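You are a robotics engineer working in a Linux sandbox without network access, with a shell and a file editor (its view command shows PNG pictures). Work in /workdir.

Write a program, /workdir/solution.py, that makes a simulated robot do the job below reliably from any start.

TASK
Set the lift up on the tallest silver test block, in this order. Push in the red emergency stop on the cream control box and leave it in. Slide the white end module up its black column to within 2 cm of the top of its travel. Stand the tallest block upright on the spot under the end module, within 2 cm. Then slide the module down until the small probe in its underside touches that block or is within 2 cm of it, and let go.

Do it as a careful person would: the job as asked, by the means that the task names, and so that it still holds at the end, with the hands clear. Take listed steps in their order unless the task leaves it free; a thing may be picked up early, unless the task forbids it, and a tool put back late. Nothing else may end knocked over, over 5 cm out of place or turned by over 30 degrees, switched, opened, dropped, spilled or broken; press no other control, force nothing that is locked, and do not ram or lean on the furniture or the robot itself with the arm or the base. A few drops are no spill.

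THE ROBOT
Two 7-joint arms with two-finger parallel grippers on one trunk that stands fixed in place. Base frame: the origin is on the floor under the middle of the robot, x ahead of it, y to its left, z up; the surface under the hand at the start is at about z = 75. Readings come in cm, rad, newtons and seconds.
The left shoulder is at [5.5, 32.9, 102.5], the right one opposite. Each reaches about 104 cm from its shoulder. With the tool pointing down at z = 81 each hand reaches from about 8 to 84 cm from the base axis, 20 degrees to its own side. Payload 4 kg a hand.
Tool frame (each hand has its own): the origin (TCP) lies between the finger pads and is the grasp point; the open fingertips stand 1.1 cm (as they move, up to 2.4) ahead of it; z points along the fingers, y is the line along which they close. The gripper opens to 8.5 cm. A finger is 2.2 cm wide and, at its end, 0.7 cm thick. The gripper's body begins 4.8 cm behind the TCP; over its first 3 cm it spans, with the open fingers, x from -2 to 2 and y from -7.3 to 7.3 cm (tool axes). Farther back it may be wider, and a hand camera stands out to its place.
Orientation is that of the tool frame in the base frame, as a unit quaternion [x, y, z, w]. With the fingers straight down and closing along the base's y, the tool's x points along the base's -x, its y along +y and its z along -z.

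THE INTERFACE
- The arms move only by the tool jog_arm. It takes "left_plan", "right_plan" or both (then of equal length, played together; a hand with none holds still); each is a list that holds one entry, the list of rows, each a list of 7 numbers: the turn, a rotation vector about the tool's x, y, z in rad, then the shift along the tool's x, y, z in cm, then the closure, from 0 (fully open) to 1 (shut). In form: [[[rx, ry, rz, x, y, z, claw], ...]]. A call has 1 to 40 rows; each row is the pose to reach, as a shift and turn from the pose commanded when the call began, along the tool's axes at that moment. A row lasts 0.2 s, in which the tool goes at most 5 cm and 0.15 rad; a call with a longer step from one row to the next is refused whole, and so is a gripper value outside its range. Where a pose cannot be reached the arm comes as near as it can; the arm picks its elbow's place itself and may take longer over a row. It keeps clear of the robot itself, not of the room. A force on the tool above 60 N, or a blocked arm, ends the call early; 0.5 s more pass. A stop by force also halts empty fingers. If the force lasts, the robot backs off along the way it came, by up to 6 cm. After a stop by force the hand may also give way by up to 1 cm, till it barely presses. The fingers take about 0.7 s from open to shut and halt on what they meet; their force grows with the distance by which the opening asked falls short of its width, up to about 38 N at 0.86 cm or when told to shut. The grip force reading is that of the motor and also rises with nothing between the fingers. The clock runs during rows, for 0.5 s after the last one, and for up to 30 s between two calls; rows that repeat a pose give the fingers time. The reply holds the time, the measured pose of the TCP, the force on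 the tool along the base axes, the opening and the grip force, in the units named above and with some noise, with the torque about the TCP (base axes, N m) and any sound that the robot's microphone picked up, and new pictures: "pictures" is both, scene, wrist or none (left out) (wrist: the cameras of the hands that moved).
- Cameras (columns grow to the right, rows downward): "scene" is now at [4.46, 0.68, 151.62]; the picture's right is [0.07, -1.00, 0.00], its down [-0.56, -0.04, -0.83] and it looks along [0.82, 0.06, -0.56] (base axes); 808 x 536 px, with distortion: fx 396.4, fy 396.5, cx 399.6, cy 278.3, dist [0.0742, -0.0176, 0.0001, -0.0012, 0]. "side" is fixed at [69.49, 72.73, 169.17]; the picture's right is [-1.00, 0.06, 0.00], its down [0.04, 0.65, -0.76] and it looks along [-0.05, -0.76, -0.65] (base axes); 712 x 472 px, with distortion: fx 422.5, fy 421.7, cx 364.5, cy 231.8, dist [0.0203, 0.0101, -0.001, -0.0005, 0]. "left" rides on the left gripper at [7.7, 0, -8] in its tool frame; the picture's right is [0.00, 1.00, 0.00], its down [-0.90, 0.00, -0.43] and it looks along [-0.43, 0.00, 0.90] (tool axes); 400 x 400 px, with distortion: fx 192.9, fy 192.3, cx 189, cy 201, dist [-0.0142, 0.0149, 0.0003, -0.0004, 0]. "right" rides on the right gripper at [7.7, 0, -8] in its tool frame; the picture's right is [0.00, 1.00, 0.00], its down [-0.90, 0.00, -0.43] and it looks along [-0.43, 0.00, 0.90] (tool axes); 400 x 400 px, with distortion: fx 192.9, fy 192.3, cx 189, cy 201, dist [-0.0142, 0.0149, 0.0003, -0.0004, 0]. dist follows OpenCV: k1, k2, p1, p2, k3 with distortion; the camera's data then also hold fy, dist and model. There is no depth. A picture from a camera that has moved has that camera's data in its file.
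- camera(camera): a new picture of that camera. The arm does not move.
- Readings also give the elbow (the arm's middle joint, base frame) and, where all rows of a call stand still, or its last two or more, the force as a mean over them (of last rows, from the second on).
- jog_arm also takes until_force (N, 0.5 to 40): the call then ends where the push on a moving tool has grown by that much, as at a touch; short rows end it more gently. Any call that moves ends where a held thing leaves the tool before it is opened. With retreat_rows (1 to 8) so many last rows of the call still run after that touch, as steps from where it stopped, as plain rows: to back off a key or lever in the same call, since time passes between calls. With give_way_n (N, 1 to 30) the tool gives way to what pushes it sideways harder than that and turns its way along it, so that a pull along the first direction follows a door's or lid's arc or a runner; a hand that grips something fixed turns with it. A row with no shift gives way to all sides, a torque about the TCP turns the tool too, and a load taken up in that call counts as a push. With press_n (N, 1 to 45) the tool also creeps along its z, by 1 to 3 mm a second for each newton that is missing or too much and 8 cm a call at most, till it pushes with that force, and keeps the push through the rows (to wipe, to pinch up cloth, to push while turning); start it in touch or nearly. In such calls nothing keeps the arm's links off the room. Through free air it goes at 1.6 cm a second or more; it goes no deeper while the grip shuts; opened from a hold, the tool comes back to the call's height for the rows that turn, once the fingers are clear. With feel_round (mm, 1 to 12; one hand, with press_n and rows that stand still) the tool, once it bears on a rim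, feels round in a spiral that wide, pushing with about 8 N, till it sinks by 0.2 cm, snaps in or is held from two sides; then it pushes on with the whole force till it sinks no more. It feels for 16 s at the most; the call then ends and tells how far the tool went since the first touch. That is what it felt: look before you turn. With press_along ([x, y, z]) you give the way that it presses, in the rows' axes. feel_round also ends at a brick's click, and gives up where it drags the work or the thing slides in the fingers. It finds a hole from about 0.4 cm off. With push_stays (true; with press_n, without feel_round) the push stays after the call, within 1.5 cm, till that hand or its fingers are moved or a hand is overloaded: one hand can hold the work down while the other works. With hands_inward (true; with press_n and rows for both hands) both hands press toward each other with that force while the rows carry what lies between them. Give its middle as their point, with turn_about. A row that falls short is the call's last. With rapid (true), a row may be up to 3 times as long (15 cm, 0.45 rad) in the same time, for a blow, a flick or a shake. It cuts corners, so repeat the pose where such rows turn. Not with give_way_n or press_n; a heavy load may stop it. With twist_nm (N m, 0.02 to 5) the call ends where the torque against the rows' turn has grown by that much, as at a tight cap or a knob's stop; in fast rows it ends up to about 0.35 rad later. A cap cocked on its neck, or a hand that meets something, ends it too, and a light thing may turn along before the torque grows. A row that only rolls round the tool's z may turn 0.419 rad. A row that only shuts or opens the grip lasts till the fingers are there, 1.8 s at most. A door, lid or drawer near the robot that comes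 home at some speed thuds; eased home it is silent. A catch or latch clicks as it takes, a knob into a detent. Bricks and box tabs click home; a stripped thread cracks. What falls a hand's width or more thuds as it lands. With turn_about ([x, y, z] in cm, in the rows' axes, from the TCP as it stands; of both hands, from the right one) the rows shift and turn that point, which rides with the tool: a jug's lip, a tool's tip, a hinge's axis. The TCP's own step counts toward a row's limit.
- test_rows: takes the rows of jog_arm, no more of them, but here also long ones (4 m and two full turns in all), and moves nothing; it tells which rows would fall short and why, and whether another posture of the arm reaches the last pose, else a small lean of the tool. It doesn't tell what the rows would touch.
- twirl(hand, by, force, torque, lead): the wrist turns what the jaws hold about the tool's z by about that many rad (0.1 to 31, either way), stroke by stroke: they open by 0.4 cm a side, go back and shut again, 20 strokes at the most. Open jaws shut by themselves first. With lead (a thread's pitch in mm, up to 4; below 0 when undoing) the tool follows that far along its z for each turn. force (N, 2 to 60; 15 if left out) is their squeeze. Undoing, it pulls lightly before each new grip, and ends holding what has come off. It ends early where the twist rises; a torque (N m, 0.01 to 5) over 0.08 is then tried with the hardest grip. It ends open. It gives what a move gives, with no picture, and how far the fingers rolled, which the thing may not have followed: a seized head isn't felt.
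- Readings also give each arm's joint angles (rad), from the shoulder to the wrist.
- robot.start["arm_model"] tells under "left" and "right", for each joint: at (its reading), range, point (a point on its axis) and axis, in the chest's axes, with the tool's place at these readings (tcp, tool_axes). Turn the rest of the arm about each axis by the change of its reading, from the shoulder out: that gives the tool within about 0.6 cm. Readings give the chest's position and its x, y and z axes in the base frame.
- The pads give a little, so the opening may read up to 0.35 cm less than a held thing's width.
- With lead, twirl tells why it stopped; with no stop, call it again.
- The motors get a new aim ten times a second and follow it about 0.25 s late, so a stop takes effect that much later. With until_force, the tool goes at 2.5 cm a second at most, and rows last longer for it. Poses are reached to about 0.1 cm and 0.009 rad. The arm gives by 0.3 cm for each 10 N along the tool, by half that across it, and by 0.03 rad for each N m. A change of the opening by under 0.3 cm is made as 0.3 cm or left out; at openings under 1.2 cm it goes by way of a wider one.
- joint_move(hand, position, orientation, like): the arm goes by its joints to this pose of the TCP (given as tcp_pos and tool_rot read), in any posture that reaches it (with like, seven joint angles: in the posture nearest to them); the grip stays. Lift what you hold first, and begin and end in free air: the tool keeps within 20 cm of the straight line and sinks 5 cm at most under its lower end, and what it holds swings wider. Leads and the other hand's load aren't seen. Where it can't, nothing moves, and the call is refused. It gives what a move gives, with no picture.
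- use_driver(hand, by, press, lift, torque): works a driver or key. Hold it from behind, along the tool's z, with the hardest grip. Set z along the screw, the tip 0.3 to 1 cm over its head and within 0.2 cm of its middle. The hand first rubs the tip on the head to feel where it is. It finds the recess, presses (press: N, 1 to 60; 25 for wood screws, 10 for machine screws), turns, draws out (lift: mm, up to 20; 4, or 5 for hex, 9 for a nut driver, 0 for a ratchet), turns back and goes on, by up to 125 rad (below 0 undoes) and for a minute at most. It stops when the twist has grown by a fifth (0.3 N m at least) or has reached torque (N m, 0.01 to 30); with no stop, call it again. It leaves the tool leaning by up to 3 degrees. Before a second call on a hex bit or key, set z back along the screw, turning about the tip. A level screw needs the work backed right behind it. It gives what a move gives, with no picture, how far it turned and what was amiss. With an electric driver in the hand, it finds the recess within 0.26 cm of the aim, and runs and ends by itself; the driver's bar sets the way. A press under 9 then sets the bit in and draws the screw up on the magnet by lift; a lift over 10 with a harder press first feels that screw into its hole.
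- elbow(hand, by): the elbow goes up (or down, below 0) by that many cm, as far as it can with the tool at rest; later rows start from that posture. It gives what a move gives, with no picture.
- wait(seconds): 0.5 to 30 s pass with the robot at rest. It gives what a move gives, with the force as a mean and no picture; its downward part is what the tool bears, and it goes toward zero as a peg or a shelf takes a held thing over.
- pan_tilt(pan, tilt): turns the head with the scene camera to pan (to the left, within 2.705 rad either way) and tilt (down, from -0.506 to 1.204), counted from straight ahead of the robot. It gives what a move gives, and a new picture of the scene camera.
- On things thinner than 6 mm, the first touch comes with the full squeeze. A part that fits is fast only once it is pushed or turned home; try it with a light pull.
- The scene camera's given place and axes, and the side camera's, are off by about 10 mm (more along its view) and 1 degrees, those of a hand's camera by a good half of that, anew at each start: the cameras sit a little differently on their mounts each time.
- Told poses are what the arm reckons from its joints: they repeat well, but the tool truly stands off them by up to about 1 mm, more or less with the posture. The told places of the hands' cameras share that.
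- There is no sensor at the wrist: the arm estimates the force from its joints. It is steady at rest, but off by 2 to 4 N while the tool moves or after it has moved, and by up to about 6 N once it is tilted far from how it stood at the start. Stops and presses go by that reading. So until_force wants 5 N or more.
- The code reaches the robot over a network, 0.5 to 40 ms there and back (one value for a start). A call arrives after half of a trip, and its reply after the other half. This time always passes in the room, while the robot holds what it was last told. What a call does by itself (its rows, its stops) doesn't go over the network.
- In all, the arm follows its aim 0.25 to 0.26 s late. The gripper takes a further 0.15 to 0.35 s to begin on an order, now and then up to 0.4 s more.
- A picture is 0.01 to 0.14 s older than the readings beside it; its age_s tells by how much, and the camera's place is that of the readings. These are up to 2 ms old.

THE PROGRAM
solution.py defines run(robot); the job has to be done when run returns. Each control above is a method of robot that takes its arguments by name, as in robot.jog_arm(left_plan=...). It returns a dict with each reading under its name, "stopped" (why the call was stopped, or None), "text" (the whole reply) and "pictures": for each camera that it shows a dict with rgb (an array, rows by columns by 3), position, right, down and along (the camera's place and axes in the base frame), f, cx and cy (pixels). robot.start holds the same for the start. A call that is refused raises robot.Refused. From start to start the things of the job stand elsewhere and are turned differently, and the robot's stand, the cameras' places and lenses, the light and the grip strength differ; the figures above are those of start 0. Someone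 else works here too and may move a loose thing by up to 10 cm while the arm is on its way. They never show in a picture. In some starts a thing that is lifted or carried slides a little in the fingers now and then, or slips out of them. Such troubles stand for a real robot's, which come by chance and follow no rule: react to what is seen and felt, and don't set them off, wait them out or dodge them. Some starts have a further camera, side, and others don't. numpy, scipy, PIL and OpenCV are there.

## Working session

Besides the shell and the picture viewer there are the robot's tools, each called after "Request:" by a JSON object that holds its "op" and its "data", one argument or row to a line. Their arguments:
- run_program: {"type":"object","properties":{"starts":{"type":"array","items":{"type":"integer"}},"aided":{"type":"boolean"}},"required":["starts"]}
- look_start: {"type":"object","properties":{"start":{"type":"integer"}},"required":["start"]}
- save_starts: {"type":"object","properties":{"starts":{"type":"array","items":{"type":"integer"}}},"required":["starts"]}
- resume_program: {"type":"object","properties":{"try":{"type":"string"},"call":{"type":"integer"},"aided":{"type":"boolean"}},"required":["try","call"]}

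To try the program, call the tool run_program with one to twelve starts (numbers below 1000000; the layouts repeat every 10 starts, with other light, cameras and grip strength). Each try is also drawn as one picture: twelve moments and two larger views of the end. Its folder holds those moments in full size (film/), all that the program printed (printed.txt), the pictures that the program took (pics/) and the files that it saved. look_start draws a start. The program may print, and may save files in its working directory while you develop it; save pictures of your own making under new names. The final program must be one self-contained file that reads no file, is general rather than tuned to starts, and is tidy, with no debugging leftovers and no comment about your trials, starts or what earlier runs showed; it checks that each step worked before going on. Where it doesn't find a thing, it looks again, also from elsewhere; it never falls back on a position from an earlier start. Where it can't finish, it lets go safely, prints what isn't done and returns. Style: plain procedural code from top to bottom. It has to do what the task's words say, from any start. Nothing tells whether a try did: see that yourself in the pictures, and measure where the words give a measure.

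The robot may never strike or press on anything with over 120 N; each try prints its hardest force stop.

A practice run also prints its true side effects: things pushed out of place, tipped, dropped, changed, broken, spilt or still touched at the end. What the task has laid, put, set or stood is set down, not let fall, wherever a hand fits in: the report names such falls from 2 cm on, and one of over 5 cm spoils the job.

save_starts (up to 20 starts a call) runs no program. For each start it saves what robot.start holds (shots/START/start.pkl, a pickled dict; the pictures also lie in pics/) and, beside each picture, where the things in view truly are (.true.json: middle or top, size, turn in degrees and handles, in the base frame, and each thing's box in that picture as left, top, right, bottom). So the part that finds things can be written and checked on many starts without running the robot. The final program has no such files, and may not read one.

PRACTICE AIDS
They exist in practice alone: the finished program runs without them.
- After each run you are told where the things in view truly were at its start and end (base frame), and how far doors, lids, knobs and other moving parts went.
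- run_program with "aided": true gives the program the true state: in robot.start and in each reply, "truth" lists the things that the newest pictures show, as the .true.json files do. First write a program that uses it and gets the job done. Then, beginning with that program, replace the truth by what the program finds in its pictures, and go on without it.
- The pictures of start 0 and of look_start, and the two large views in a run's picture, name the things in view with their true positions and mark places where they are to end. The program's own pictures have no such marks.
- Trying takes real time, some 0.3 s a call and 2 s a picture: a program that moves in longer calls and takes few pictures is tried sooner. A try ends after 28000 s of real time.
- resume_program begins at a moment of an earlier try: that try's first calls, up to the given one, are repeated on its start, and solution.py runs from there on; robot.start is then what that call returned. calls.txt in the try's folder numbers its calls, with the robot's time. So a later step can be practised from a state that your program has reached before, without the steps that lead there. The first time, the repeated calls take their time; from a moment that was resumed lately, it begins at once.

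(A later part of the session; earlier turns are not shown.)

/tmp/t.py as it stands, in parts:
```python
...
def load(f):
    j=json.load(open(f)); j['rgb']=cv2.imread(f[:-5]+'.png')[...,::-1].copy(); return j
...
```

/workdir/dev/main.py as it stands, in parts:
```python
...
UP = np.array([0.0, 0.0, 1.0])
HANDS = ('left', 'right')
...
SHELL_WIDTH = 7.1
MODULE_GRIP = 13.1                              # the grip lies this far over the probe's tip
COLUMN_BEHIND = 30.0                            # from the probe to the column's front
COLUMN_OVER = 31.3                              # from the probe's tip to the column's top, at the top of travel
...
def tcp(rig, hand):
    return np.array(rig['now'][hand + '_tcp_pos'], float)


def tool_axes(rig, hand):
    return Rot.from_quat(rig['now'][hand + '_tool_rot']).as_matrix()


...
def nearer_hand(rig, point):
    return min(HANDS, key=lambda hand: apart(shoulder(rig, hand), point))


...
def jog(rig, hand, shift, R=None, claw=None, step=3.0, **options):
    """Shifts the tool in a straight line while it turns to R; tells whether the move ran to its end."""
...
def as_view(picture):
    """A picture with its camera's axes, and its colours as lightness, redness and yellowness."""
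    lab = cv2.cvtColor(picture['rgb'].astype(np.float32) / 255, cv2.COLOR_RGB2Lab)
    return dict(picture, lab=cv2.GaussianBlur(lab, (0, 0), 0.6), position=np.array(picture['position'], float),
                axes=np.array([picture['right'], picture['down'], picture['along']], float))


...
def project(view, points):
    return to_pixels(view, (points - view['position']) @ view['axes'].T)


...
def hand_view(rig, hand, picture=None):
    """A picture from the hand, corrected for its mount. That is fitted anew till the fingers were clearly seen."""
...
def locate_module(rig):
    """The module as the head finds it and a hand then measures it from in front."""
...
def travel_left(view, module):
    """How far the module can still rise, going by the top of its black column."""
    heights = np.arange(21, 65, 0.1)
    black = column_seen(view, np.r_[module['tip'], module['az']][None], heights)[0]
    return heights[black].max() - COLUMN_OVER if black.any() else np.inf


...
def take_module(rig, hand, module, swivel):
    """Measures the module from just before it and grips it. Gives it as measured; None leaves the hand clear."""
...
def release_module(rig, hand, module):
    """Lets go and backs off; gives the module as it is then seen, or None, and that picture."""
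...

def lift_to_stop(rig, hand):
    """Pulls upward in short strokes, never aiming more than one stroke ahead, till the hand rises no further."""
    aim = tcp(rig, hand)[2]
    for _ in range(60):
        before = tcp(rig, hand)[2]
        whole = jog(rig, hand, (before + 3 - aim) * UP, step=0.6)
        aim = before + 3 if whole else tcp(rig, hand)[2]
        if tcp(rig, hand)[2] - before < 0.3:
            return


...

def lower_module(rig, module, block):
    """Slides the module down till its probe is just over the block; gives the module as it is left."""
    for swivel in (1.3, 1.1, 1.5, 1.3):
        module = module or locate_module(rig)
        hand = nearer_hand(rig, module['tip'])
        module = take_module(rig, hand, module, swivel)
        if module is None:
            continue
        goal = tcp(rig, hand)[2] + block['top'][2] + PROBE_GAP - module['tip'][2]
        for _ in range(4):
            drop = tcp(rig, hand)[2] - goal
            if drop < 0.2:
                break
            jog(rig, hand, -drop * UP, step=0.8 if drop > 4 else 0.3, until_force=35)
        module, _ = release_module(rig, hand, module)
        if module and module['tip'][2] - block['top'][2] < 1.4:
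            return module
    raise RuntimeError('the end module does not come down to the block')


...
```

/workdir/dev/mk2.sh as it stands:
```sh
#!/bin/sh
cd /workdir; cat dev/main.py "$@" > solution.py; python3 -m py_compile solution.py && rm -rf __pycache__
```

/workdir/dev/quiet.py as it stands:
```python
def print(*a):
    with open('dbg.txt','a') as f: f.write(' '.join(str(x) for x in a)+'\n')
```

```bash
cd /workdir && python3 - <<'EOF'
p='dev/main.py'; s=open(p).read()
old=s[s.index('def lift_to_stop'):s.index('def lower_module')]
new='''def lift_to_stop(rig, hand, stroke):
    """Pulls upward in short strokes, never aiming more than one stroke ahead, till the hand rises no further."""
    aim = tcp(rig, hand)[2]
    for _ in range(60):
        before = tcp(rig, hand)[2]
        whole = jog(rig, hand, (before + stroke - aim) * UP, step=0.5)
        aim = before + stroke if whole else tcp(rig, hand)[2]
        if tcp(rig, hand)[2] - before < 0.3:
            return


def raise_module(rig):
    """Slides the module up to the top of its travel, gently at first. With its elbow level the arm lifts best."""
    module = None
    for swivel, stroke in ((1.55, 1.5), (1.55, 3), (1.3, 3), (1.7, 3), (1.55, 3)):
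        module = module or locate_module(rig)
        hand = nearer_hand(rig, module['tip'])
        module = take_module(rig, hand, module, swivel)
        if module is None:
            continue
        lift_to_stop(rig, hand, stroke)
        module, view = release_module(rig, hand, module)
        if module and travel_left(view, module) < 1.3:
            return module
    raise RuntimeError('the end module does not go to the top')


'''
open(p,'w').write(s.replace(old,new))
EOF
cat > dev/liftonly.py <<'EOF'


def run(robot):
    rig = {'robot': robot, 'now': robot.start, 'arms': robot.start['arm_model'], 'claw': {}, 'axes': {}, 'mount': {}}
    for hand in HANDS:
        rig['claw'][hand] = 0.0
        rig['axes'][hand] = tool_axes(rig, hand)
        rig['mount'][hand] = dict(shift=np.zeros(3), roll=0.0, score=1.2)
        hand_view(rig, hand, robot.start['pictures'].get(hand))
    module = raise_module(rig)
    print(module['tip'].round(2))
    for z in (97.3, 101.1):
        module = lower_module(rig, module, dict(top=np.array([0, 0, z])))
        module = raise_module(rig)
        print(module['tip'].round(2))
EOF
dev/mk2.sh dev/trace.py dev/liftonly.py
```

```text
(no output)
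```

Request:
{"op": "run_program", "data": {
  "starts": [8,107,327,1179],
  "aided": true
}}

```text
start 8: the program ran to its end; ended at 190 s after 107 calls; force stops 0; side effects: none; picture: runs/026_start8/film.png
truly, at the start (base frame, cm): emergency stop middle [70.1, 20.3, 81.5], slid to 0.0 (shut 0.0, open 0.7); end module middle [111.2, -18.1, 95.1], slid to 2.0 (shut 0.0, open 28.0); tall test block middle [51.2, 0.8, 80.5], turned 95.0 degrees; spot under the end module top [94.8, -16.5, 75.0], turned -90.0 degrees; network plug middle [33.4, -45.8, 76.2], turned -174.0 degrees; short test block middle [55.0, 40.0, 78.7], turned -93.0 degrees; power switch middle [64.2, 31.8, 79.8], turned to 20.0 degrees (shut 0.0, open 20.0); down button middle [63.8, 27.3, 79.8], slid to -0.0 (shut 0.0, open 0.3); middle test block middle [63.0, 41.5, 79.5], turned -88.0 degrees; probe button middle [64.1, 24.0, 79.8], slid to -0.0 (shut 0.0, open 0.3); speed dial middle [64.2, 19.7, 80.4], turned to 70.0 degrees (shut 0.0, open 70.0); up button middle [66.6, 27.6, 79.8], slid to -0.0 (shut 0.0, open 0.3)
truly, at the end (base frame, cm): emergency stop middle [70.1, 20.3, 81.5], slid to 0.0 (shut 0.0, open 0.7); end module middle [111.2, -18.1, 121.1], slid to 28.0 (shut 0.0, open 28.0); tall test block middle [51.2, 0.8, 80.5], turned 95.0 degrees; spot under the end module top [94.8, -16.5, 75.0], turned -90.0 degrees; short test block middle [55.0, 40.0, 78.7], turned -93.0 degrees; middle test block middle [63.0, 41.5, 79.5], turned -88.0 degrees; power switch middle [64.2, 31.8, 79.8], turned to 20.0 degrees (shut 0.0, open 20.0)
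truly, parts that move: emergency stop slides from 0 (shut) to 7 (open) mm: 0 at the start, 0 to 0 on the way, 0 at the end; end module slides from 0 (shut) to 280 (open) mm: 20 at the start, 20 to 280 on the way, 280 at the end; power switch turns from 0 (shut) to 20 (open) degrees: 20 at the start, 20 to 20 on the way, 20 at the end; down button slides from 0 (shut) to 3 (open) mm: -0 at the start, -0 to -0 on the way, -0 at the end; probe button slides from 0 (shut) to 3 (open) mm: -0 at the start, -0 to -0 on the way, -0 at the end; speed dial turns from 0 (shut) to 70 (open) degrees: 70 at the start, 70 to 70 on the way, 70 at the end; up button slides from 0 (shut) to 3 (open) mm: -0 at the start, -0 to -0 on the way, -0 at the end; laptop lid turns from -1 (shut) to 135 (open) degrees: -0 at the start, -0 to -0 on the way, -0 at the end
[ 94.9  -16.47 109.85]
[ 94.88 -16.45 109.85]
[ 94.91 -16.44 109.81]

start 107: the program ran to its end; ended at 193 s after 108 calls; force stops 0; side effects: none; picture: runs/026_start107/film.png
truly, at the start (base frame, cm): emergency stop middle [70.1, 30.3, 81.5], slid to 0.0 (shut 0.0, open 0.7); end module middle [111.2, -8.1, 95.1], slid to 2.0 (shut 0.0, open 28.0); tall test block middle [64.2, -5.2, 80.5], turned -72.0 degrees; spot under the end module top [94.8, -6.5, 75.0], turned -90.0 degrees; network plug tab middle [33.4, -35.9, 77.0], turned to -0.0 degrees (shut 0.0, open 14.0); network plug middle [33.4, -35.8, 76.2], turned -174.0 degrees; laptop lid middle [36.5, -55.9, 78.5], turned to -0.0 degrees (shut -1.0, open 135.0); short test block middle [55.0, 50.0, 78.7], turned -93.0 degrees; speed dial middle [64.2, 29.7, 80.4], turned to 70.0 degrees (shut 0.0, open 70.0); down button middle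 [63.8, 37.3, 79.8], slid to -0.0 (shut 0.0, open 0.3); probe button middle [64.1, 34.0, 79.8], slid to -0.0 (shut 0.0, open 0.3); laptop middle [36.9, -55.8, 76.8], turned -84.0 degrees; usb stick middle [51.4, 18.3, 75.4], turned -20.0 degrees; power switch middle [64.2, 41.8, 79.8], turned to 20.0 degrees (shut 0.0, open 20.0); up button middle [66.6, 37.6, 79.8], slid to -0.0 (shut 0.0, open 0.3); cycle button middle [67.0, 34.3, 79.8], slid to -0.0 (shut 0.0, open 0.3)
truly, at the end (base frame, cm): emergency stop middle [70.1, 30.3, 81.5], slid to 0.0 (shut 0.0, open 0.7); end module middle [111.2, -8.1, 121.1], slid to 28.0 (shut 0.0, open 28.0); tall test block middle [64.2, -5.2, 80.5], turned -72.0 degrees; spot under the end module top [94.8, -6.5, 75.0], turned -90.0 degrees; short test block middle [55.0, 50.0, 78.7], turned -93.0 degrees; middle test block middle [63.0, 51.5, 79.5], turned -88.0 degrees; power switch middle [64.2, 41.8, 79.8], turned to 20.0 degrees (shut 0.0, open 20.0); down button middle [63.8, 37.3, 79.8], slid to -0.0 (shut 0.0, open 0.3); up button middle [66.6, 37.6, 79.8], slid to -0.0 (shut 0.0, open 0.3); probe button middle [64.1, 34.0, 79.8], slid to -0.0 (shut 0.0, open 0.3); cycle button middle [67.0, 34.3, 79.8], slid to -0.0 (shut 0.0, open 0.3); speed dial middle [64.2, 29.7, 80.4], turned to 70.0 degrees (shut 0.0, open 70.0)
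truly, parts that move: emergency stop slides from 0 (shut) to 7 (open) mm: 0 at the start, 0 to 0 on the way, 0 at the end; end module slides from 0 (shut) to 280 (open) mm: 20 at the start, 20 to 280 on the way, 280 at the end; network plug tab turns from 0 (shut) to 14 (open) degrees: -0 at the start, -0 to -0 on the way, -0 at the end; laptop lid turns from -1 (shut) to 135 (open) degrees: -0 at the start, -0 to -0 on the way, -0 at the end; speed dial turns from 0 (shut) to 70 (open) degrees: 70 at the start, 70 to 70 on the way, 70 at the end; down button slides from 0 (shut) to 3 (open) mm: -0 at the start, -0 to -0 on the way, -0 at the end; probe button slides from 0 (shut) to 3 (open) mm: -0 at the start, -0 to -0 on the way, -0 at the end; power switch turns from 0 (shut) to 20 (open) degrees: 20 at the start, 20 to 20 on the way, 20 at the end
[ 94.87  -6.55 109.7 ]
[ 94.84  -6.53 109.73]
[ 94.86  -6.5  109.68]

start 327: the program ran to its end; ended at 197 s after 110 calls; force stops 0; side effects: none; picture: runs/026_start327/film.png
truly, at the start (base frame, cm): emergency stop middle [70.1, 30.3, 81.5], slid to 0.0 (shut 0.0, open 0.7); end module middle [111.2, -8.1, 95.1], slid to 2.0 (shut 0.0, open 28.0); tall test block middle [64.2, -5.2, 80.5], turned -72.0 degrees; spot under the end module top [94.8, -6.5, 75.0], turned -90.0 degrees; network plug tab middle [33.4, -35.9, 77.0], turned to -0.0 degrees (shut 0.0, open 14.0); network plug middle [33.4, -35.8, 76.2], turned -174.0 degrees; laptop lid middle [36.5, -55.9, 78.5], turned to -0.0 degrees (shut -1.0, open 135.0); short test block middle [55.0, 50.0, 78.7], turned -93.0 degrees; speed dial middle [64.2, 29.7, 80.4], turned to 70.0 degrees (shut 0.0, open 70.0); down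 button middle [63.8, 37.3, 79.8], slid to -0.0 (shut 0.0, open 0.3); probe button middle [64.1, 34.0, 79.8], slid to -0.0 (shut 0.0, open 0.3); laptop middle [36.9, -55.8, 76.8], turned -84.0 degrees; usb stick middle [51.4, 18.3, 75.4], turned -20.0 degrees; power switch middle [64.2, 41.8, 79.8], turned to 20.0 degrees (shut 0.0, open 20.0); up button middle [66.6, 37.6, 79.8], slid to -0.0 (shut 0.0, open 0.3); cycle button middle [67.0, 34.3, 79.8], slid to -0.0 (shut 0.0, open 0.3)
truly, at the end (base frame, cm): emergency stop middle [70.1, 30.3, 81.5], slid to 0.0 (shut 0.0, open 0.7); end module middle [111.2, -8.1, 121.1], slid to 28.0 (shut 0.0, open 28.0); tall test block middle [64.2, -5.2, 80.5], turned -72.0 degrees; spot under the end module top [94.8, -6.5, 75.0], turned -90.0 degrees; short test block middle [55.0, 50.0, 78.7], turned -93.0 degrees; middle test block middle [63.0, 51.5, 79.5], turned -88.0 degrees; power switch middle [64.2, 41.8, 79.8], turned to 20.0 degrees (shut 0.0, open 20.0); down button middle [63.8, 37.3, 79.8], slid to -0.0 (shut 0.0, open 0.3); up button middle [66.6, 37.6, 79.8], slid to -0.0 (shut 0.0, open 0.3); probe button middle [64.1, 34.0, 79.8], slid to -0.0 (shut 0.0, open 0.3); cycle button middle [67.0, 34.3, 79.8], slid to -0.0 (shut 0.0, open 0.3); speed dial middle [64.2, 29.7, 80.4], turned to 70.0 degrees (shut 0.0, open 70.0)
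truly, parts that move: emergency stop slides from 0 (shut) to 7 (open) mm: 0 at the start, 0 to 0 on the way, 0 at the end; end module slides from 0 (shut) to 280 (open) mm: 20 at the start, 20 to 280 on the way, 280 at the end; network plug tab turns from 0 (shut) to 14 (open) degrees: -0 at the start, -0 to -0 on the way, -0 at the end; laptop lid turns from -1 (shut) to 135 (open) degrees: -0 at the start, -0 to -0 on the way, -0 at the end; speed dial turns from 0 (shut) to 70 (open) degrees: 70 at the start, 70 to 70 on the way, 70 at the end; down button slides from 0 (shut) to 3 (open) mm: -0 at the start, -0 to -0 on the way, -0 at the end; probe button slides from 0 (shut) to 3 (open) mm: -0 at the start, -0 to -0 on the way, -0 at the end; power switch turns from 0 (shut) to 20 (open) degrees: 20 at the start, 20 to 20 on the way, 20 at the end
[ 94.97  -6.62 109.71]
[ 94.98  -6.64 109.69]
[ 94.93  -6.59 109.72]

start 1179: the program ran to its end; ended at 203 s after 111 calls; force stops 1, the hardest at 60 N; side effects: none; picture: runs/026_start1179/film.png
truly, at the start (base frame, cm): emergency stop middle [70.1, 25.3, 81.5], slid to 0.0 (shut 0.0, open 0.7); end module middle [111.2, -13.1, 95.1], slid to 2.0 (shut 0.0, open 28.0); tall test block middle [62.5, -2.4, 80.5], turned 180.0 degrees; spot under the end module top [94.8, -11.5, 75.0], turned -90.0 degrees; network plug tab middle [33.4, -40.9, 77.0], turned to -0.0 degrees (shut 0.0, open 14.0); network plug middle [33.4, -40.8, 76.2], turned -174.0 degrees; short test block middle [55.0, 45.0, 78.7], turned -93.0 degrees; down button middle [63.8, 32.3, 79.8], slid to -0.0 (shut 0.0, open 0.3); probe button middle [64.1, 29.0, 79.8], slid to -0.0 (shut 0.0, open 0.3); power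 switch middle [64.2, 36.8, 79.8], turned to 20.0 degrees (shut 0.0, open 20.0); speed dial middle [64.2, 24.7, 80.4], turned to 70.0 degrees (shut 0.0, open 70.0); laptop lid middle [36.5, -60.9, 78.5], turned to -0.0 degrees (shut -1.0, open 135.0); middle test block middle [63.0, 46.5, 79.5], turned -88.0 degrees; up button middle [66.6, 32.6, 79.8], slid to -0.0 (shut 0.0, open 0.3); cycle button middle [67.0, 29.3, 79.8], slid to -0.0 (shut 0.0, open 0.3)
truly, at the end (base frame, cm): emergency stop middle [70.1, 25.3, 81.5], slid to 0.0 (shut 0.0, open 0.7); end module middle [111.2, -13.1, 121.1], slid to 28.0 (shut 0.0, open 28.0); tall test block middle [62.5, -2.4, 80.5], turned 180.0 degrees; spot under the end module top [94.8, -11.5, 75.0], turned -90.0 degrees; short test block middle [55.0, 45.0, 78.7], turned -93.0 degrees; middle test block middle [63.0, 46.5, 79.5], turned -88.0 degrees; power switch middle [64.2, 36.8, 79.8], turned to 20.0 degrees (shut 0.0, open 20.0); down button middle [63.8, 32.3, 79.8], slid to -0.0 (shut 0.0, open 0.3); up button middle [66.6, 32.6, 79.8], slid to -0.0 (shut 0.0, open 0.3)
truly, parts that move: emergency stop slides from 0 (shut) to 7 (open) mm: 0 at the start, 0 to 0 on the way, 0 at the end; end module slides from 0 (shut) to 280 (open) mm: 20 at the start, 20 to 280 on the way, 280 at the end; network plug tab turns from 0 (shut) to 14 (open) degrees: -0 at the start, -0 to -0 on the way, -0 at the end; down button slides from 0 (shut) to 3 (open) mm: -0 at the start, -0 to -0 on the way, -0 at the end; probe button slides from 0 (shut) to 3 (open) mm: -0 at the start, -0 to -0 on the way, -0 at the end; power switch turns from 0 (shut) to 20 (open) degrees: 20 at the start, 20 to 20 on the way, 20 at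 the end; speed dial turns from 0 (shut) to 70 (open) degrees: 70 at the start, 70 to 70 on the way, 70 at the end; laptop lid turns from -1 (shut) to 135 (open) degrees: -0 at the start, -0 to -0 on the way, -0 at the end
[ 95.12 -11.17 110.05]
[ 95.11 -11.16 109.99]
[ 95.11 -11.21 109.99]
```

```bash
cd /workdir && grep -B8 -A3 "60 N" runs/026_start1179/dbg.txt | cut -c1-260; echo; for d in runs/026_*; do echo $d; grep -B3 "claw=0.00" $d/dbg.txt | grep "step=0.50}" | cut -c1-220; done
```

```text
locate_module( ) -> {tip=[95.37, -11.09, 101.66] az=-0.09 score=1.77}
    swing( right [85.12, -10.14, 114.76] R(az-5,p0) 1.55 ) -> True | t169.2 [85.14, -10.13, 114.73] F[1.5, -1.2, -1.2] w8.51 q[1.12, 1.24, 1.52, 1.45, 0.3, -0.24, -1.54]  
fit_module(<view> {tip=[95.37, -11.09, 101.41] az=-0.09 score=1.77} [0.60 0.60 0.40] 6 ) -> {tip=[95.04, -11.18, 101.53] az=-0.09 score=1.56}
    jog( right [2.62, -0.4, -0.1] None {step=1.50}) -> True | t170.3 [87.75, -10.53, 114.64] F[1.8, -1.5, -1.1] w8.51 q[1.05, 1.24, 1.49, 1.36, 0.3, -0.21, -1.53]  
    jog( right [6.99, -0.63, -0.01] None {step=0.50 until_force=12}) -> True | t173.8 [94.74, -11.13, 114.66] F[0.9, -0.7, -0.7] w8.51 q[0.86, 1.24, 1.37, 1.06, 0.32, -0.08, -1.51]  
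    jog( right [0.0, 0.0, 0.0] {claw=1.00}) -> True | t175.8 [94.77, -11.23, 114.67] F[4.0, 0.0, -2.1] w7.25 q[0.86, 1.24, 1.37, 1.06, 0.31, -0.08, -1.51]  
take_module( right {tip=[95.37, -11.09, 101.66] az=-0.09 score=1.77} 1.55 ) -> {tip=[95.04, -11.18, 101.53] az=-0.09 score=1.56}
    jog( right [0.0, 0.0, 1.5] {step=0.50}) -> True | t176.9 [94.81, -11.26, 115.96] F[0.4, -7.0, -6.3] w7.25 q[0.85, 1.2, 1.33, 1.04, 0.34, -0.05, -1.48]  
    jog( right [0.0, 0.0, 1.29] {step=0.50}) -> False | t177.5 [94.78, -11.41, 116.11] F[1.6, -1.0, -3.0] w6.97 q[0.85, 1.21, 1.34, 1.05, 0.33, -0.07, -1.48]  stopped in row 1 (right hand): the force on the tool passed its limit at 60 N (the readings are from 
    jog( right [0.0, 0.0, 0.0] {claw=0.00}) -> True | t178.6 [94.76, -11.38, 116.1] F[1.4, -2.2, -2.2] w8.51 q[0.85, 1.21, 1.35, 1.05, 0.33, -0.07, -1.48]  
    jog( right [-9.96, 0.92, 0.0] {step=2.00}) -> True | t180.3 [84.84, -10.53, 116.08] F[1.2, -3.0, 0.0] w8.51 q[1.12, 1.19, 1.49, 1.46, 0.26, -0.23, -1.44]  
    jog( right [-8.96, 0.83, 0.0] {step=2.00}) -> True | t181.9 [75.8, -9.73, 116.08] F[1.9, -1.6, -1.3] w8.51 q[1.35, 1.18, 1.6, 1.74, 0.26, -0.31, -1.44]  

runs/026_start107
    jog( right [0.0, 0.0, 1.34] {step=0.50}) -> True | t59.5 [94.7, -6.51, 122.38] F[0.1, -0.7, -10.9] w6.97 q[0.83, 1.13, 1.28, 0.82, -0.13, 0.18, -0.92]  
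    jog( right [0.0, 0.0, 1.26] {step=0.50}) -> True | t60.6 [94.68, -6.51, 123.45] F[1.8, -1.1, -12.2] w6.97 q[0.82, 1.1, 1.24, 0.8, -0.04, 0.2, -0.96]  
    jog( right [0.0, 0.0, 1.07] {step=0.50}) -> True | t61.8 [94.73, -6.55, 123.49] F[-1.1, -1.5, -15.0] w6.97 q[0.81, 1.1, 1.23, 0.78, -0.04, 0.22, -0.95]  
    jog( right [0.0, 0.0, 0.99] {step=0.50}) -> True | t125.1 [94.69, -6.38, 122.7] F[3.3, 9.3, -10.4] w7.24 q[0.8, 1.08, 1.12, 0.81, 0.34, 0.2, -1.26]  
    jog( right [0.0, 0.0, 0.93] {step=0.50}) -> True | t126.0 [94.73, -6.39, 123.04] F[0.9, 5.5, -10.5] w7.24 q[0.79, 1.07, 1.1, 0.79, 0.34, 0.21, -1.24]  
    jog( right [0.0, 0.0, 0.34] {step=0.50}) -> True | t126.7 [94.78, -6.39, 123.06] F[-5.2, 2.9, -12.8] w7.24 q[0.79, 1.06, 1.09, 0.78, 0.34, 0.22, -1.23]  
    jog( right [0.0, 0.0, 1.26] {step=0.50}) -> True | t185.5 [94.72, -6.4, 122.42] F[1.7, 5.6, -11.6] w7.24 q[0.79, 1.06, 1.05, 0.82, 0.62, 0.2, -1.48]  
    jog( right [0.0, 0.0, 1.08] {step=0.50}) -> True | t186.6 [94.78, -6.39, 122.94] F[0.5, 7.4, -12.8] w7.24 q[0.78, 1.04, 1.01, 0.8, 0.62, 0.22, -1.45]  
    jog( right [0.0, 0.0, 0.52] {step=0.50}) -> True | t187.5 [94.83, -6.39, 122.96] F[-3.0, 4.0, -12.8] w7.24 q[0.77, 1.04, 0.99, 0.79, 0.62, 0.23, -1.43]  
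runs/026_start1179
    jog( right [0.0, 0.0, 1.22] {step=0.50}) -> True | t60.4 [94.81, -11.39, 122.7] F[1.4, -6.4, -11.2] w6.97 q[0.8, 1.06, 1.19, 0.94, 0.12, 0.06, -1.07]  
    jog( right [0.0, 0.0, 1.1] {step=0.50}) -> True | t61.6 [94.85, -11.41, 123.29] F[0.7, -5.6, -12.2] w6.97 q[0.79, 1.05, 1.17, 0.92, 0.13, 0.08, -1.06]  
    jog( right [0.0, 0.0, 0.59] {step=0.50}) -> True | t62.5 [94.9, -11.42, 123.33] F[0.7, -3.7, -13.2] w6.97 q[0.78, 1.04, 1.14, 0.91, 0.14, 0.09, -1.04]  
    jog( right [0.0, 0.0, 1.12] {step=0.50}) -> True | t123.4 [94.81, -11.38, 122.92] F[3.5, -6.3, -10.8] w6.97 q[0.79, 1.04, 1.15, 0.93, 0.32, 0.06, -1.24]  
    jog( right [0.0, 0.0, 1.1] {step=0.50}) -> True | t124.5 [94.83, -11.39, 123.27] F[-0.3, -5.7, -12.2] w6.97 q[0.78, 1.03, 1.12, 0.92, 0.33, 0.08, -1.22]  
    jog( right [0.0, 0.0, 0.35] {step=0.50}) -> True | t125.3 [94.88, -11.4, 123.29] F[-0.3, -5.5, -13.4] w6.97 q[0.77, 1.03, 1.11, 0.91, 0.34, 0.09, -1.21]  
    jog( right [0.0, 0.0, 1.5] {step=0.50}) -> True | t176.9 [94.81, -11.26, 115.96] F[0.4, -7.0, -6.3] w7.25 q[0.85, 1.2, 1.33, 1.04, 0.34, -0.05, -1.48]  
    jog( right [0.0, 0.0, 1.29] {step=0.50}) -> False | t177.5 [94.78, -11.41, 116.11] F[1.6, -1.0, -3.0] w6.97 q[0.85, 1.21, 1.34, 1.05, 0.33, -0.07, -1.48]  stopped in row 1 (right hand): the force on the tool passed i
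    jog( right [0.0, 0.0, 2.81] {step=0.50}) -> True | t194.0 [94.86, -11.4, 121.55] F[0.8, -5.4, -6.3] w6.97 q[0.8, 1.07, 1.18, 0.96, 0.44, 0.04, -1.39]  
    jog( right [0.0, 0.0, 2.7] {step=0.50}) -> True | t195.7 [94.89, -11.41, 123.32] F[1.1, -3.0, -13.8] w6.97 q[0.77, 1.02, 1.1, 0.92, 0.46, 0.08, -1.33]  
    jog( right [0.0, 0.0, 1.77] {step=0.50}) -> True | t197.1 [94.95, -11.41, 123.34] F[-14.7, -10.7, -18.0] w6.97 q[0.76, 1.01, 1.06, 0.9, 0.47, 0.11, -1.3]  
runs/026_start327
    jog( right [0.0, 0.0, 0.74] {step=0.50}) -> True | t62.2 [94.79, -6.52, 122.68] F[3.3, 0.3, -5.0] w6.96 q[0.82, 1.11, 1.25, 0.81, -0.09, 0.18, -0.92]  
    jog( right [0.0, 0.0, 0.79] {step=0.50}) -> True | t63.1 [94.8, -6.55, 123.33] F[2.7, -0.1, -5.9] w6.96 q[0.81, 1.1, 1.24, 0.8, -0.09, 0.19, -0.91]  
    jog( right [0.0, 0.0, 0.65] {step=0.50}) -> True | t64.1 [94.85, -6.55, 123.36] F[-0.9, -0.1, -6.8] w6.96 q[0.81, 1.1, 1.23, 0.79, -0.09, 0.2, -0.9]  
    jog( right [0.0, 0.0, 0.88] {step=0.50}) -> True | t128.0 [94.83, -6.38, 122.25] F[2.1, 0.7, -4.8] w7.25 q[0.8, 1.08, 1.1, 0.81, 0.43, 0.19, -1.34]  
    jog( right [0.0, 0.0, 0.97] {step=0.50}) -> True | t128.9 [94.84, -6.38, 122.92] F[1.5, 1.1, -6.1] w7.25 q[0.79, 1.06, 1.08, 0.79, 0.43, 0.2, -1.32]  
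    jog( right [0.0, 0.0, 0.67] {step=0.50}) -> True | t129.8 [94.94, -6.39, 122.98] F[-3.5, -0.1, -6.5] w7.25 q[0.78, 1.06, 1.05, 0.78, 0.43, 0.22, -1.3]  
    jog( right [0.0, 0.0, 1.06] {step=0.50}) -> True | t189.1 [94.73, -6.37, 121.7] F[2.1, 2.6, -5.9] w7.25 q[0.8, 1.08, 1.1, 0.83, 0.51, 0.18, -1.42]  
    jog( right [0.0, 0.0, 1.03] {step=0.50}) -> True | t190.2 [94.74, -6.39, 122.68] F[1.8, 1.4, -6.3] w7.25 q[0.78, 1.05, 1.04, 0.81, 0.57, 0.2, -1.43]  
    jog( right [0.0, 0.0, 0.98] {step=0.50}) -> True | t191.2 [94.76, -6.37, 122.9] F[-0.1, 2.2, -9.6] w7.25 q[0.78, 1.04, 1.01, 0.8, 0.57, 0.22, -1.4]  
runs/026_start8
    jog( right [0.0, 0.0, 0.91] {step=0.50}) -> True | t64.1 [94.7, -16.46, 122.71] F[7.3, 7.9, -5.6] w6.96 q[0.76, 1.01, 1.16, 1.05, 0.33, -0.08, -1.22]  
    jog( right [0.0, 0.0, 0.96] {step=0.50}) -> True | t65.0 [94.69, -16.44, 123.41] F[5.8, 8.5, -8.7] w6.96 q[0.75, 0.99, 1.13, 1.03, 0.35, -0.06, -1.2]  
    jog( right [0.0, 0.0, 0.7] {step=0.50}) -> True | t65.9 [94.74, -16.45, 123.44] F[3.5, 4.6, -11.1] w6.96 q[0.74, 0.99, 1.12, 1.03, 0.35, -0.05, -1.2]  
    jog( right [0.0, 0.0, 0.95] {step=0.50}) -> True | t126.6 [94.67, -16.3, 122.56] F[4.0, 5.8, -7.8] w7.24 q[0.76, 1.01, 1.16, 1.05, 0.4, -0.08, -1.3]  
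    jog( right [0.0, 0.0, 0.98] {step=0.50}) -> True | t127.5 [94.71, -16.3, 123.16] F[4.2, 7.4, -10.5] w7.24 q[0.75, 0.99, 1.13, 1.03, 0.42, -0.06, -1.28]  
    jog( right [0.0, 0.0, 0.6] {step=0.50}) -> True | t128.4 [94.75, -16.31, 123.19] F[4.2, 7.7, -12.7] w7.24 q[0.74, 0.98, 1.11, 1.03, 0.43, -0.04, -1.27]  
    jog( right [0.0, 0.0, 1.31] {step=0.50}) -> True | t182.6 [94.69, -16.29, 121.56] F[4.7, 4.4, -7.3] w7.24 q[0.78, 1.04, 1.21, 1.07, 0.38, -0.1, -1.34]  
    jog( right [0.0, 0.0, 1.34] {step=0.50}) -> True | t183.7 [94.69, -16.31, 122.82] F[7.6, 5.5, -5.7] w7.24 q[0.76, 1.01, 1.17, 1.04, 0.41, -0.08, -1.32]  
    jog( right [0.0, 0.0, 1.26] {step=0.50}) -> True | t184.8 [94.73, -16.31, 123.03] F[1.4, 2.7, -11.5] w7.24 q[0.75, 1.0, 1.14, 1.03, 0.43, -0.05, -1.3]  
```

```bash
cd /workdir && grep -h "take_module" -B1 runs/024_*/dbg.txt runs/025_*/dbg.txt runs/026_*/dbg.txt | grep "claw=1.00" | sed 's/.*| t[0-9.]* //' | cut -c1-60 | sort -t, -k3 -n | awk '{print}' | head -70; ls runs/026_start1179/pics | grep png | head -30; ls runs/026_start1179/film
```

```text
[94.51, -16.27, 96.77] F[0.2, 1.3, -0.9] w7.25 q[0.85, 1.66,
[94.57, -6.38, 96.84] F[1.0, 5.8, 3.0] w7.25 q[0.92, 1.67, 1
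[94.7, -6.4, 96.84] F[0.4, 1.0, 1.3] w7.25 q[0.91, 1.67, 1.6
[94.56, -11.26, 96.87] F[0.3, -4.9, 1.9] w7.24 q[0.89, 1.65,
[94.72, -11.24, 96.89] F[-0.5, 7.3, -1.6] w7.23 q[0.89, 1.65
[94.54, -6.38, 96.91] F[-0.7, 4.3, -1.7] w7.24 q[0.92, 1.67,
[94.55, -16.26, 96.94] F[3.3, 6.8, 1.2] w7.24 q[0.85, 1.64, 
[94.65, -16.27, 96.94] F[6.0, 4.8, 1.2] w7.24 q[0.85, 1.64, 
[94.62, -16.26, 96.96] F[1.7, 2.8, -2.4] w7.29 q[0.86, 1.65,
[94.82, -16.31, 97.0] F[4.5, 4.6, 2.8] w7.24 q[0.85, 1.64, 1
[94.72, -11.3, 97.02] F[0.7, -2.9, -0.1] w7.28 q[0.89, 1.66,
[94.75, -11.27, 97.05] F[2.9, 0.2, -1.1] w7.25 q[0.89, 1.65,
[94.64, -16.27, 97.11] F[-2.2, 1.3, 1.0] w7.25 q[0.85, 1.64,
[94.62, -6.32, 97.13] F[-5.6, 1.9, -0.4] w7.24 q[0.92, 1.66,
[94.62, -6.4, 97.18] F[-2.8, 2.0, -2.5] w6.97 q[0.91, 1.68, 
[94.79, -11.41, 97.2] F[-1.1, -2.7, -0.2] w6.97 q[0.89, 1.65
[94.7, -6.38, 111.01] F[1.4, 6.3, 1.7] w7.25 q[0.9, 1.34, 1.
[94.67, -11.39, 111.06] F[-1.7, -4.0, -1.0] w6.97 q[0.87, 1.
[94.59, -6.37, 111.11] F[2.3, 5.7, -2.4] w7.24 q[0.9, 1.33, 
[94.55, -16.28, 111.19] F[4.7, 3.4, 1.0] w7.24 q[0.84, 1.3, 
[94.77, -11.23, 114.67] F[4.0, 0.0, -2.1] w7.25 q[0.86, 1.24
[94.59, -6.36, 114.69] F[4.0, 2.2, 3.1] w7.25 q[0.88, 1.24, 
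[94.66, -6.39, 114.82] F[-0.5, 2.5, -1.0] w7.29 q[0.88, 1.25
[94.62, -16.25, 114.83] F[6.3, 6.3, 0.9] w7.24 q[0.83, 1.22,
[94.77, -11.27, 116.04] F[2.0, -4.2, -2.1] w7.25 q[0.85, 1.2
[94.52, -16.31, 122.53] F[1.0, 3.7, -1.1] w7.25 q[0.75, 1.0,
[94.57, -6.37, 122.78] F[0.6, 4.1, -1.5] w7.24 q[0.81, 1.09,
[94.67, -6.36, 122.78] F[-0.9, 0.3, 2.5] w7.25 q[0.83, 1.12,
[94.62, -16.27, 122.79] F[-0.4, -1.4, -1.9] w7.23 q[0.75, 1.
[94.81, -11.25, 122.79] F[-2.0, 5.8, -2.3] w7.23 q[0.8, 1.07
[94.55, -6.36, 122.8] F[0.3, 4.4, -2.0] w7.24 q[0.83, 1.12, 
[94.57, -11.26, 122.81] F[0.3, -3.6, 3.6] w7.24 q[0.81, 1.07
[94.61, -6.37, 122.84] F[-1.4, -1.0, 2.0] w7.25 q[0.83, 1.13
[94.63, -16.32, 122.84] F[3.3, 6.9, 0.3] w7.24 q[0.75, 1.0, 
[94.68, -6.33, 122.86] F[3.4, 2.7, 4.4] w7.25 q[0.8, 1.08, 1
[94.59, -16.25, 122.87] F[1.7, 1.2, 2.9] w7.25 q[0.75, 0.99,
[94.59, -16.3, 122.92] F[4.3, 7.5, 0.7] w7.24 q[0.75, 1.0, 1
[94.8, -11.26, 122.97] F[-0.7, -1.1, -0.4] w7.25 q[0.8, 1.06
[94.79, -11.31, 123.02] F[-1.5, -2.4, 2.6] w7.24 q[0.8, 1.06
[94.44, -6.29, 123.04] F[-3.4, 3.0, 0.7] w7.24 q[0.84, 1.12,
[94.57, -6.42, 123.19] F[-4.9, -0.7, -1.1] w6.97 q[0.82, 1.1
[94.71, -11.4, 123.19] F[2.8, -2.7, -0.8] w6.97 q[0.8, 1.06,
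[94.8, -11.39, 123.21] F[1.9, -3.8, -1.7] w6.97 q[0.8, 1.06,
000_left.png
000_right.png
000_scene.png
000_side.png
005_scene.png
008_right.png
010_right.png
044_right.png
048_right.png
058_right.png
063_scene.png
066_right.png
068_right.png
089_right.png
093_right.png
103_right.png
107_scene.png
109_right.png
112_right.png
121_right.png
124_right.png
136_right.png
00_0s.png
01_20s.png
02_36s.png
03_51s.png
04_69s.png
05_87s.png
06_95s.png
07_117s.png
08_139s.png
09_158s.png
10_179s.png
11_203s.png
```

```bash
cd /workdir && python3 - <<'EOF'
import sys,json; sys.path.insert(0,'dev')
import numpy as np, cv2
from main import *
out=[]
for f in ('runs/026_start1179/pics/000_side','runs/026_start1179/pics/008_right','runs/026_start1179/pics/010_right','runs/026_start1179/pics/044_right'):
    j=json.load(open(f+'.json')); im=cv2.imread(f+'.png'); v=as_view(dict(j,rgb=im[...,::-1].copy()))
    z=109.8 if '044' in f else 83.8
    c=project(v,np.array([95.5,-11.4,z+11])).astype(int); r=50 if 'side' in f else 130
    pad=cv2.copyMakeBorder(im,200,200,200,200,cv2.BORDER_CONSTANT)
    out.append(cv2.resize(pad[c[1]+200-r:c[1]+200+r,c[0]+200-r:c[0]+200+r],(520,520),interpolation=cv2.INTER_CUBIC))
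cv2.imwrite('dev/modside.png',np.vstack([np.hstack(out[:2]),np.hstack(out[2:])]))
EOF
```

```text
(no output)
```

View /workdir/dev/modside.png

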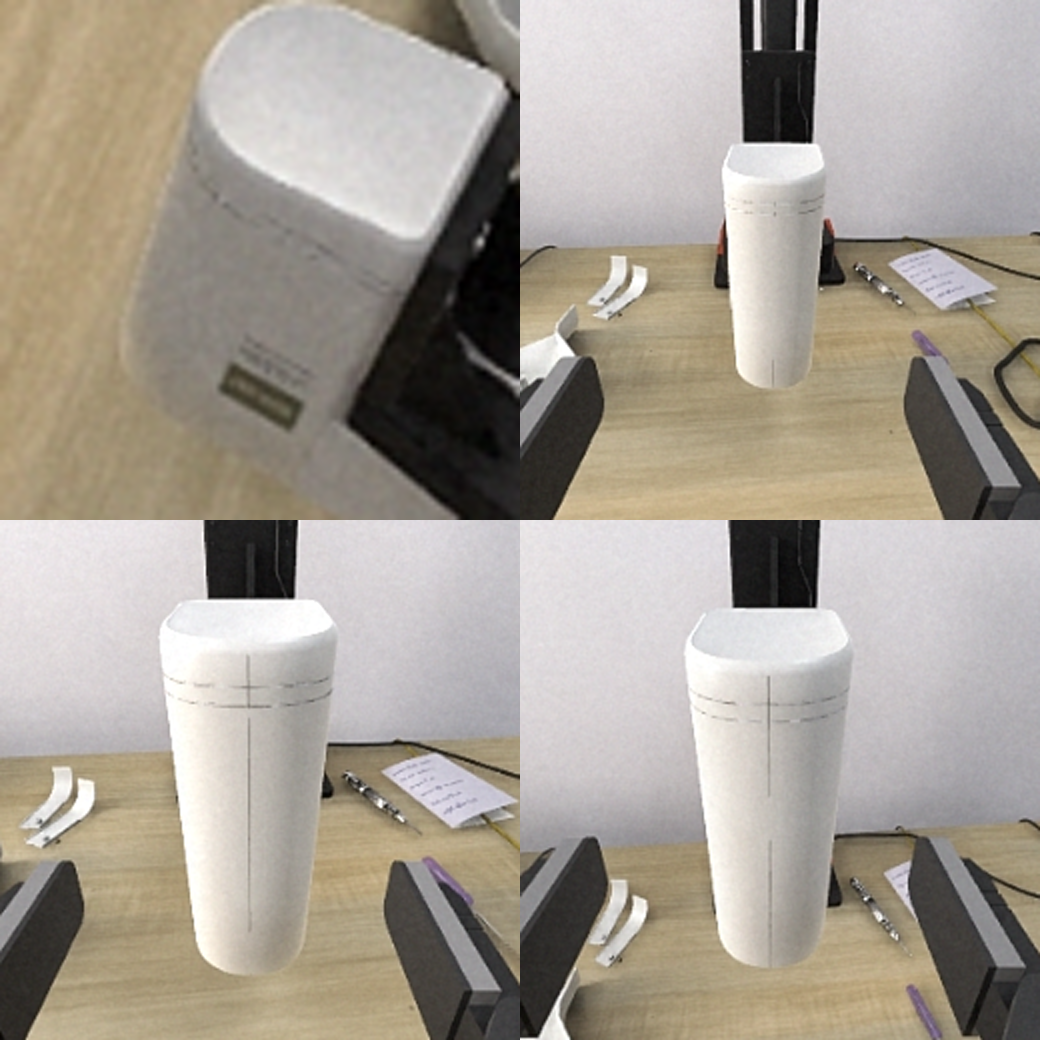

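```bash
cd /workdir && python3 - <<'EOF'
p='dev/main.py'; s=open(p).read()
old="MODULE_GRIP = 13.1                              # the grip lies this far over the probe's tip\n"
new="MODULE_GRIP = 14.2                              # the grip lies this far over the probe's tip, above the label plate\n"
assert old in s and len(new)<=121
open(p,'w').write(s.replace(old,new))
EOF
dev/mk2.sh dev/trace.py dev/liftonly.py
```

```text
(no output)
```

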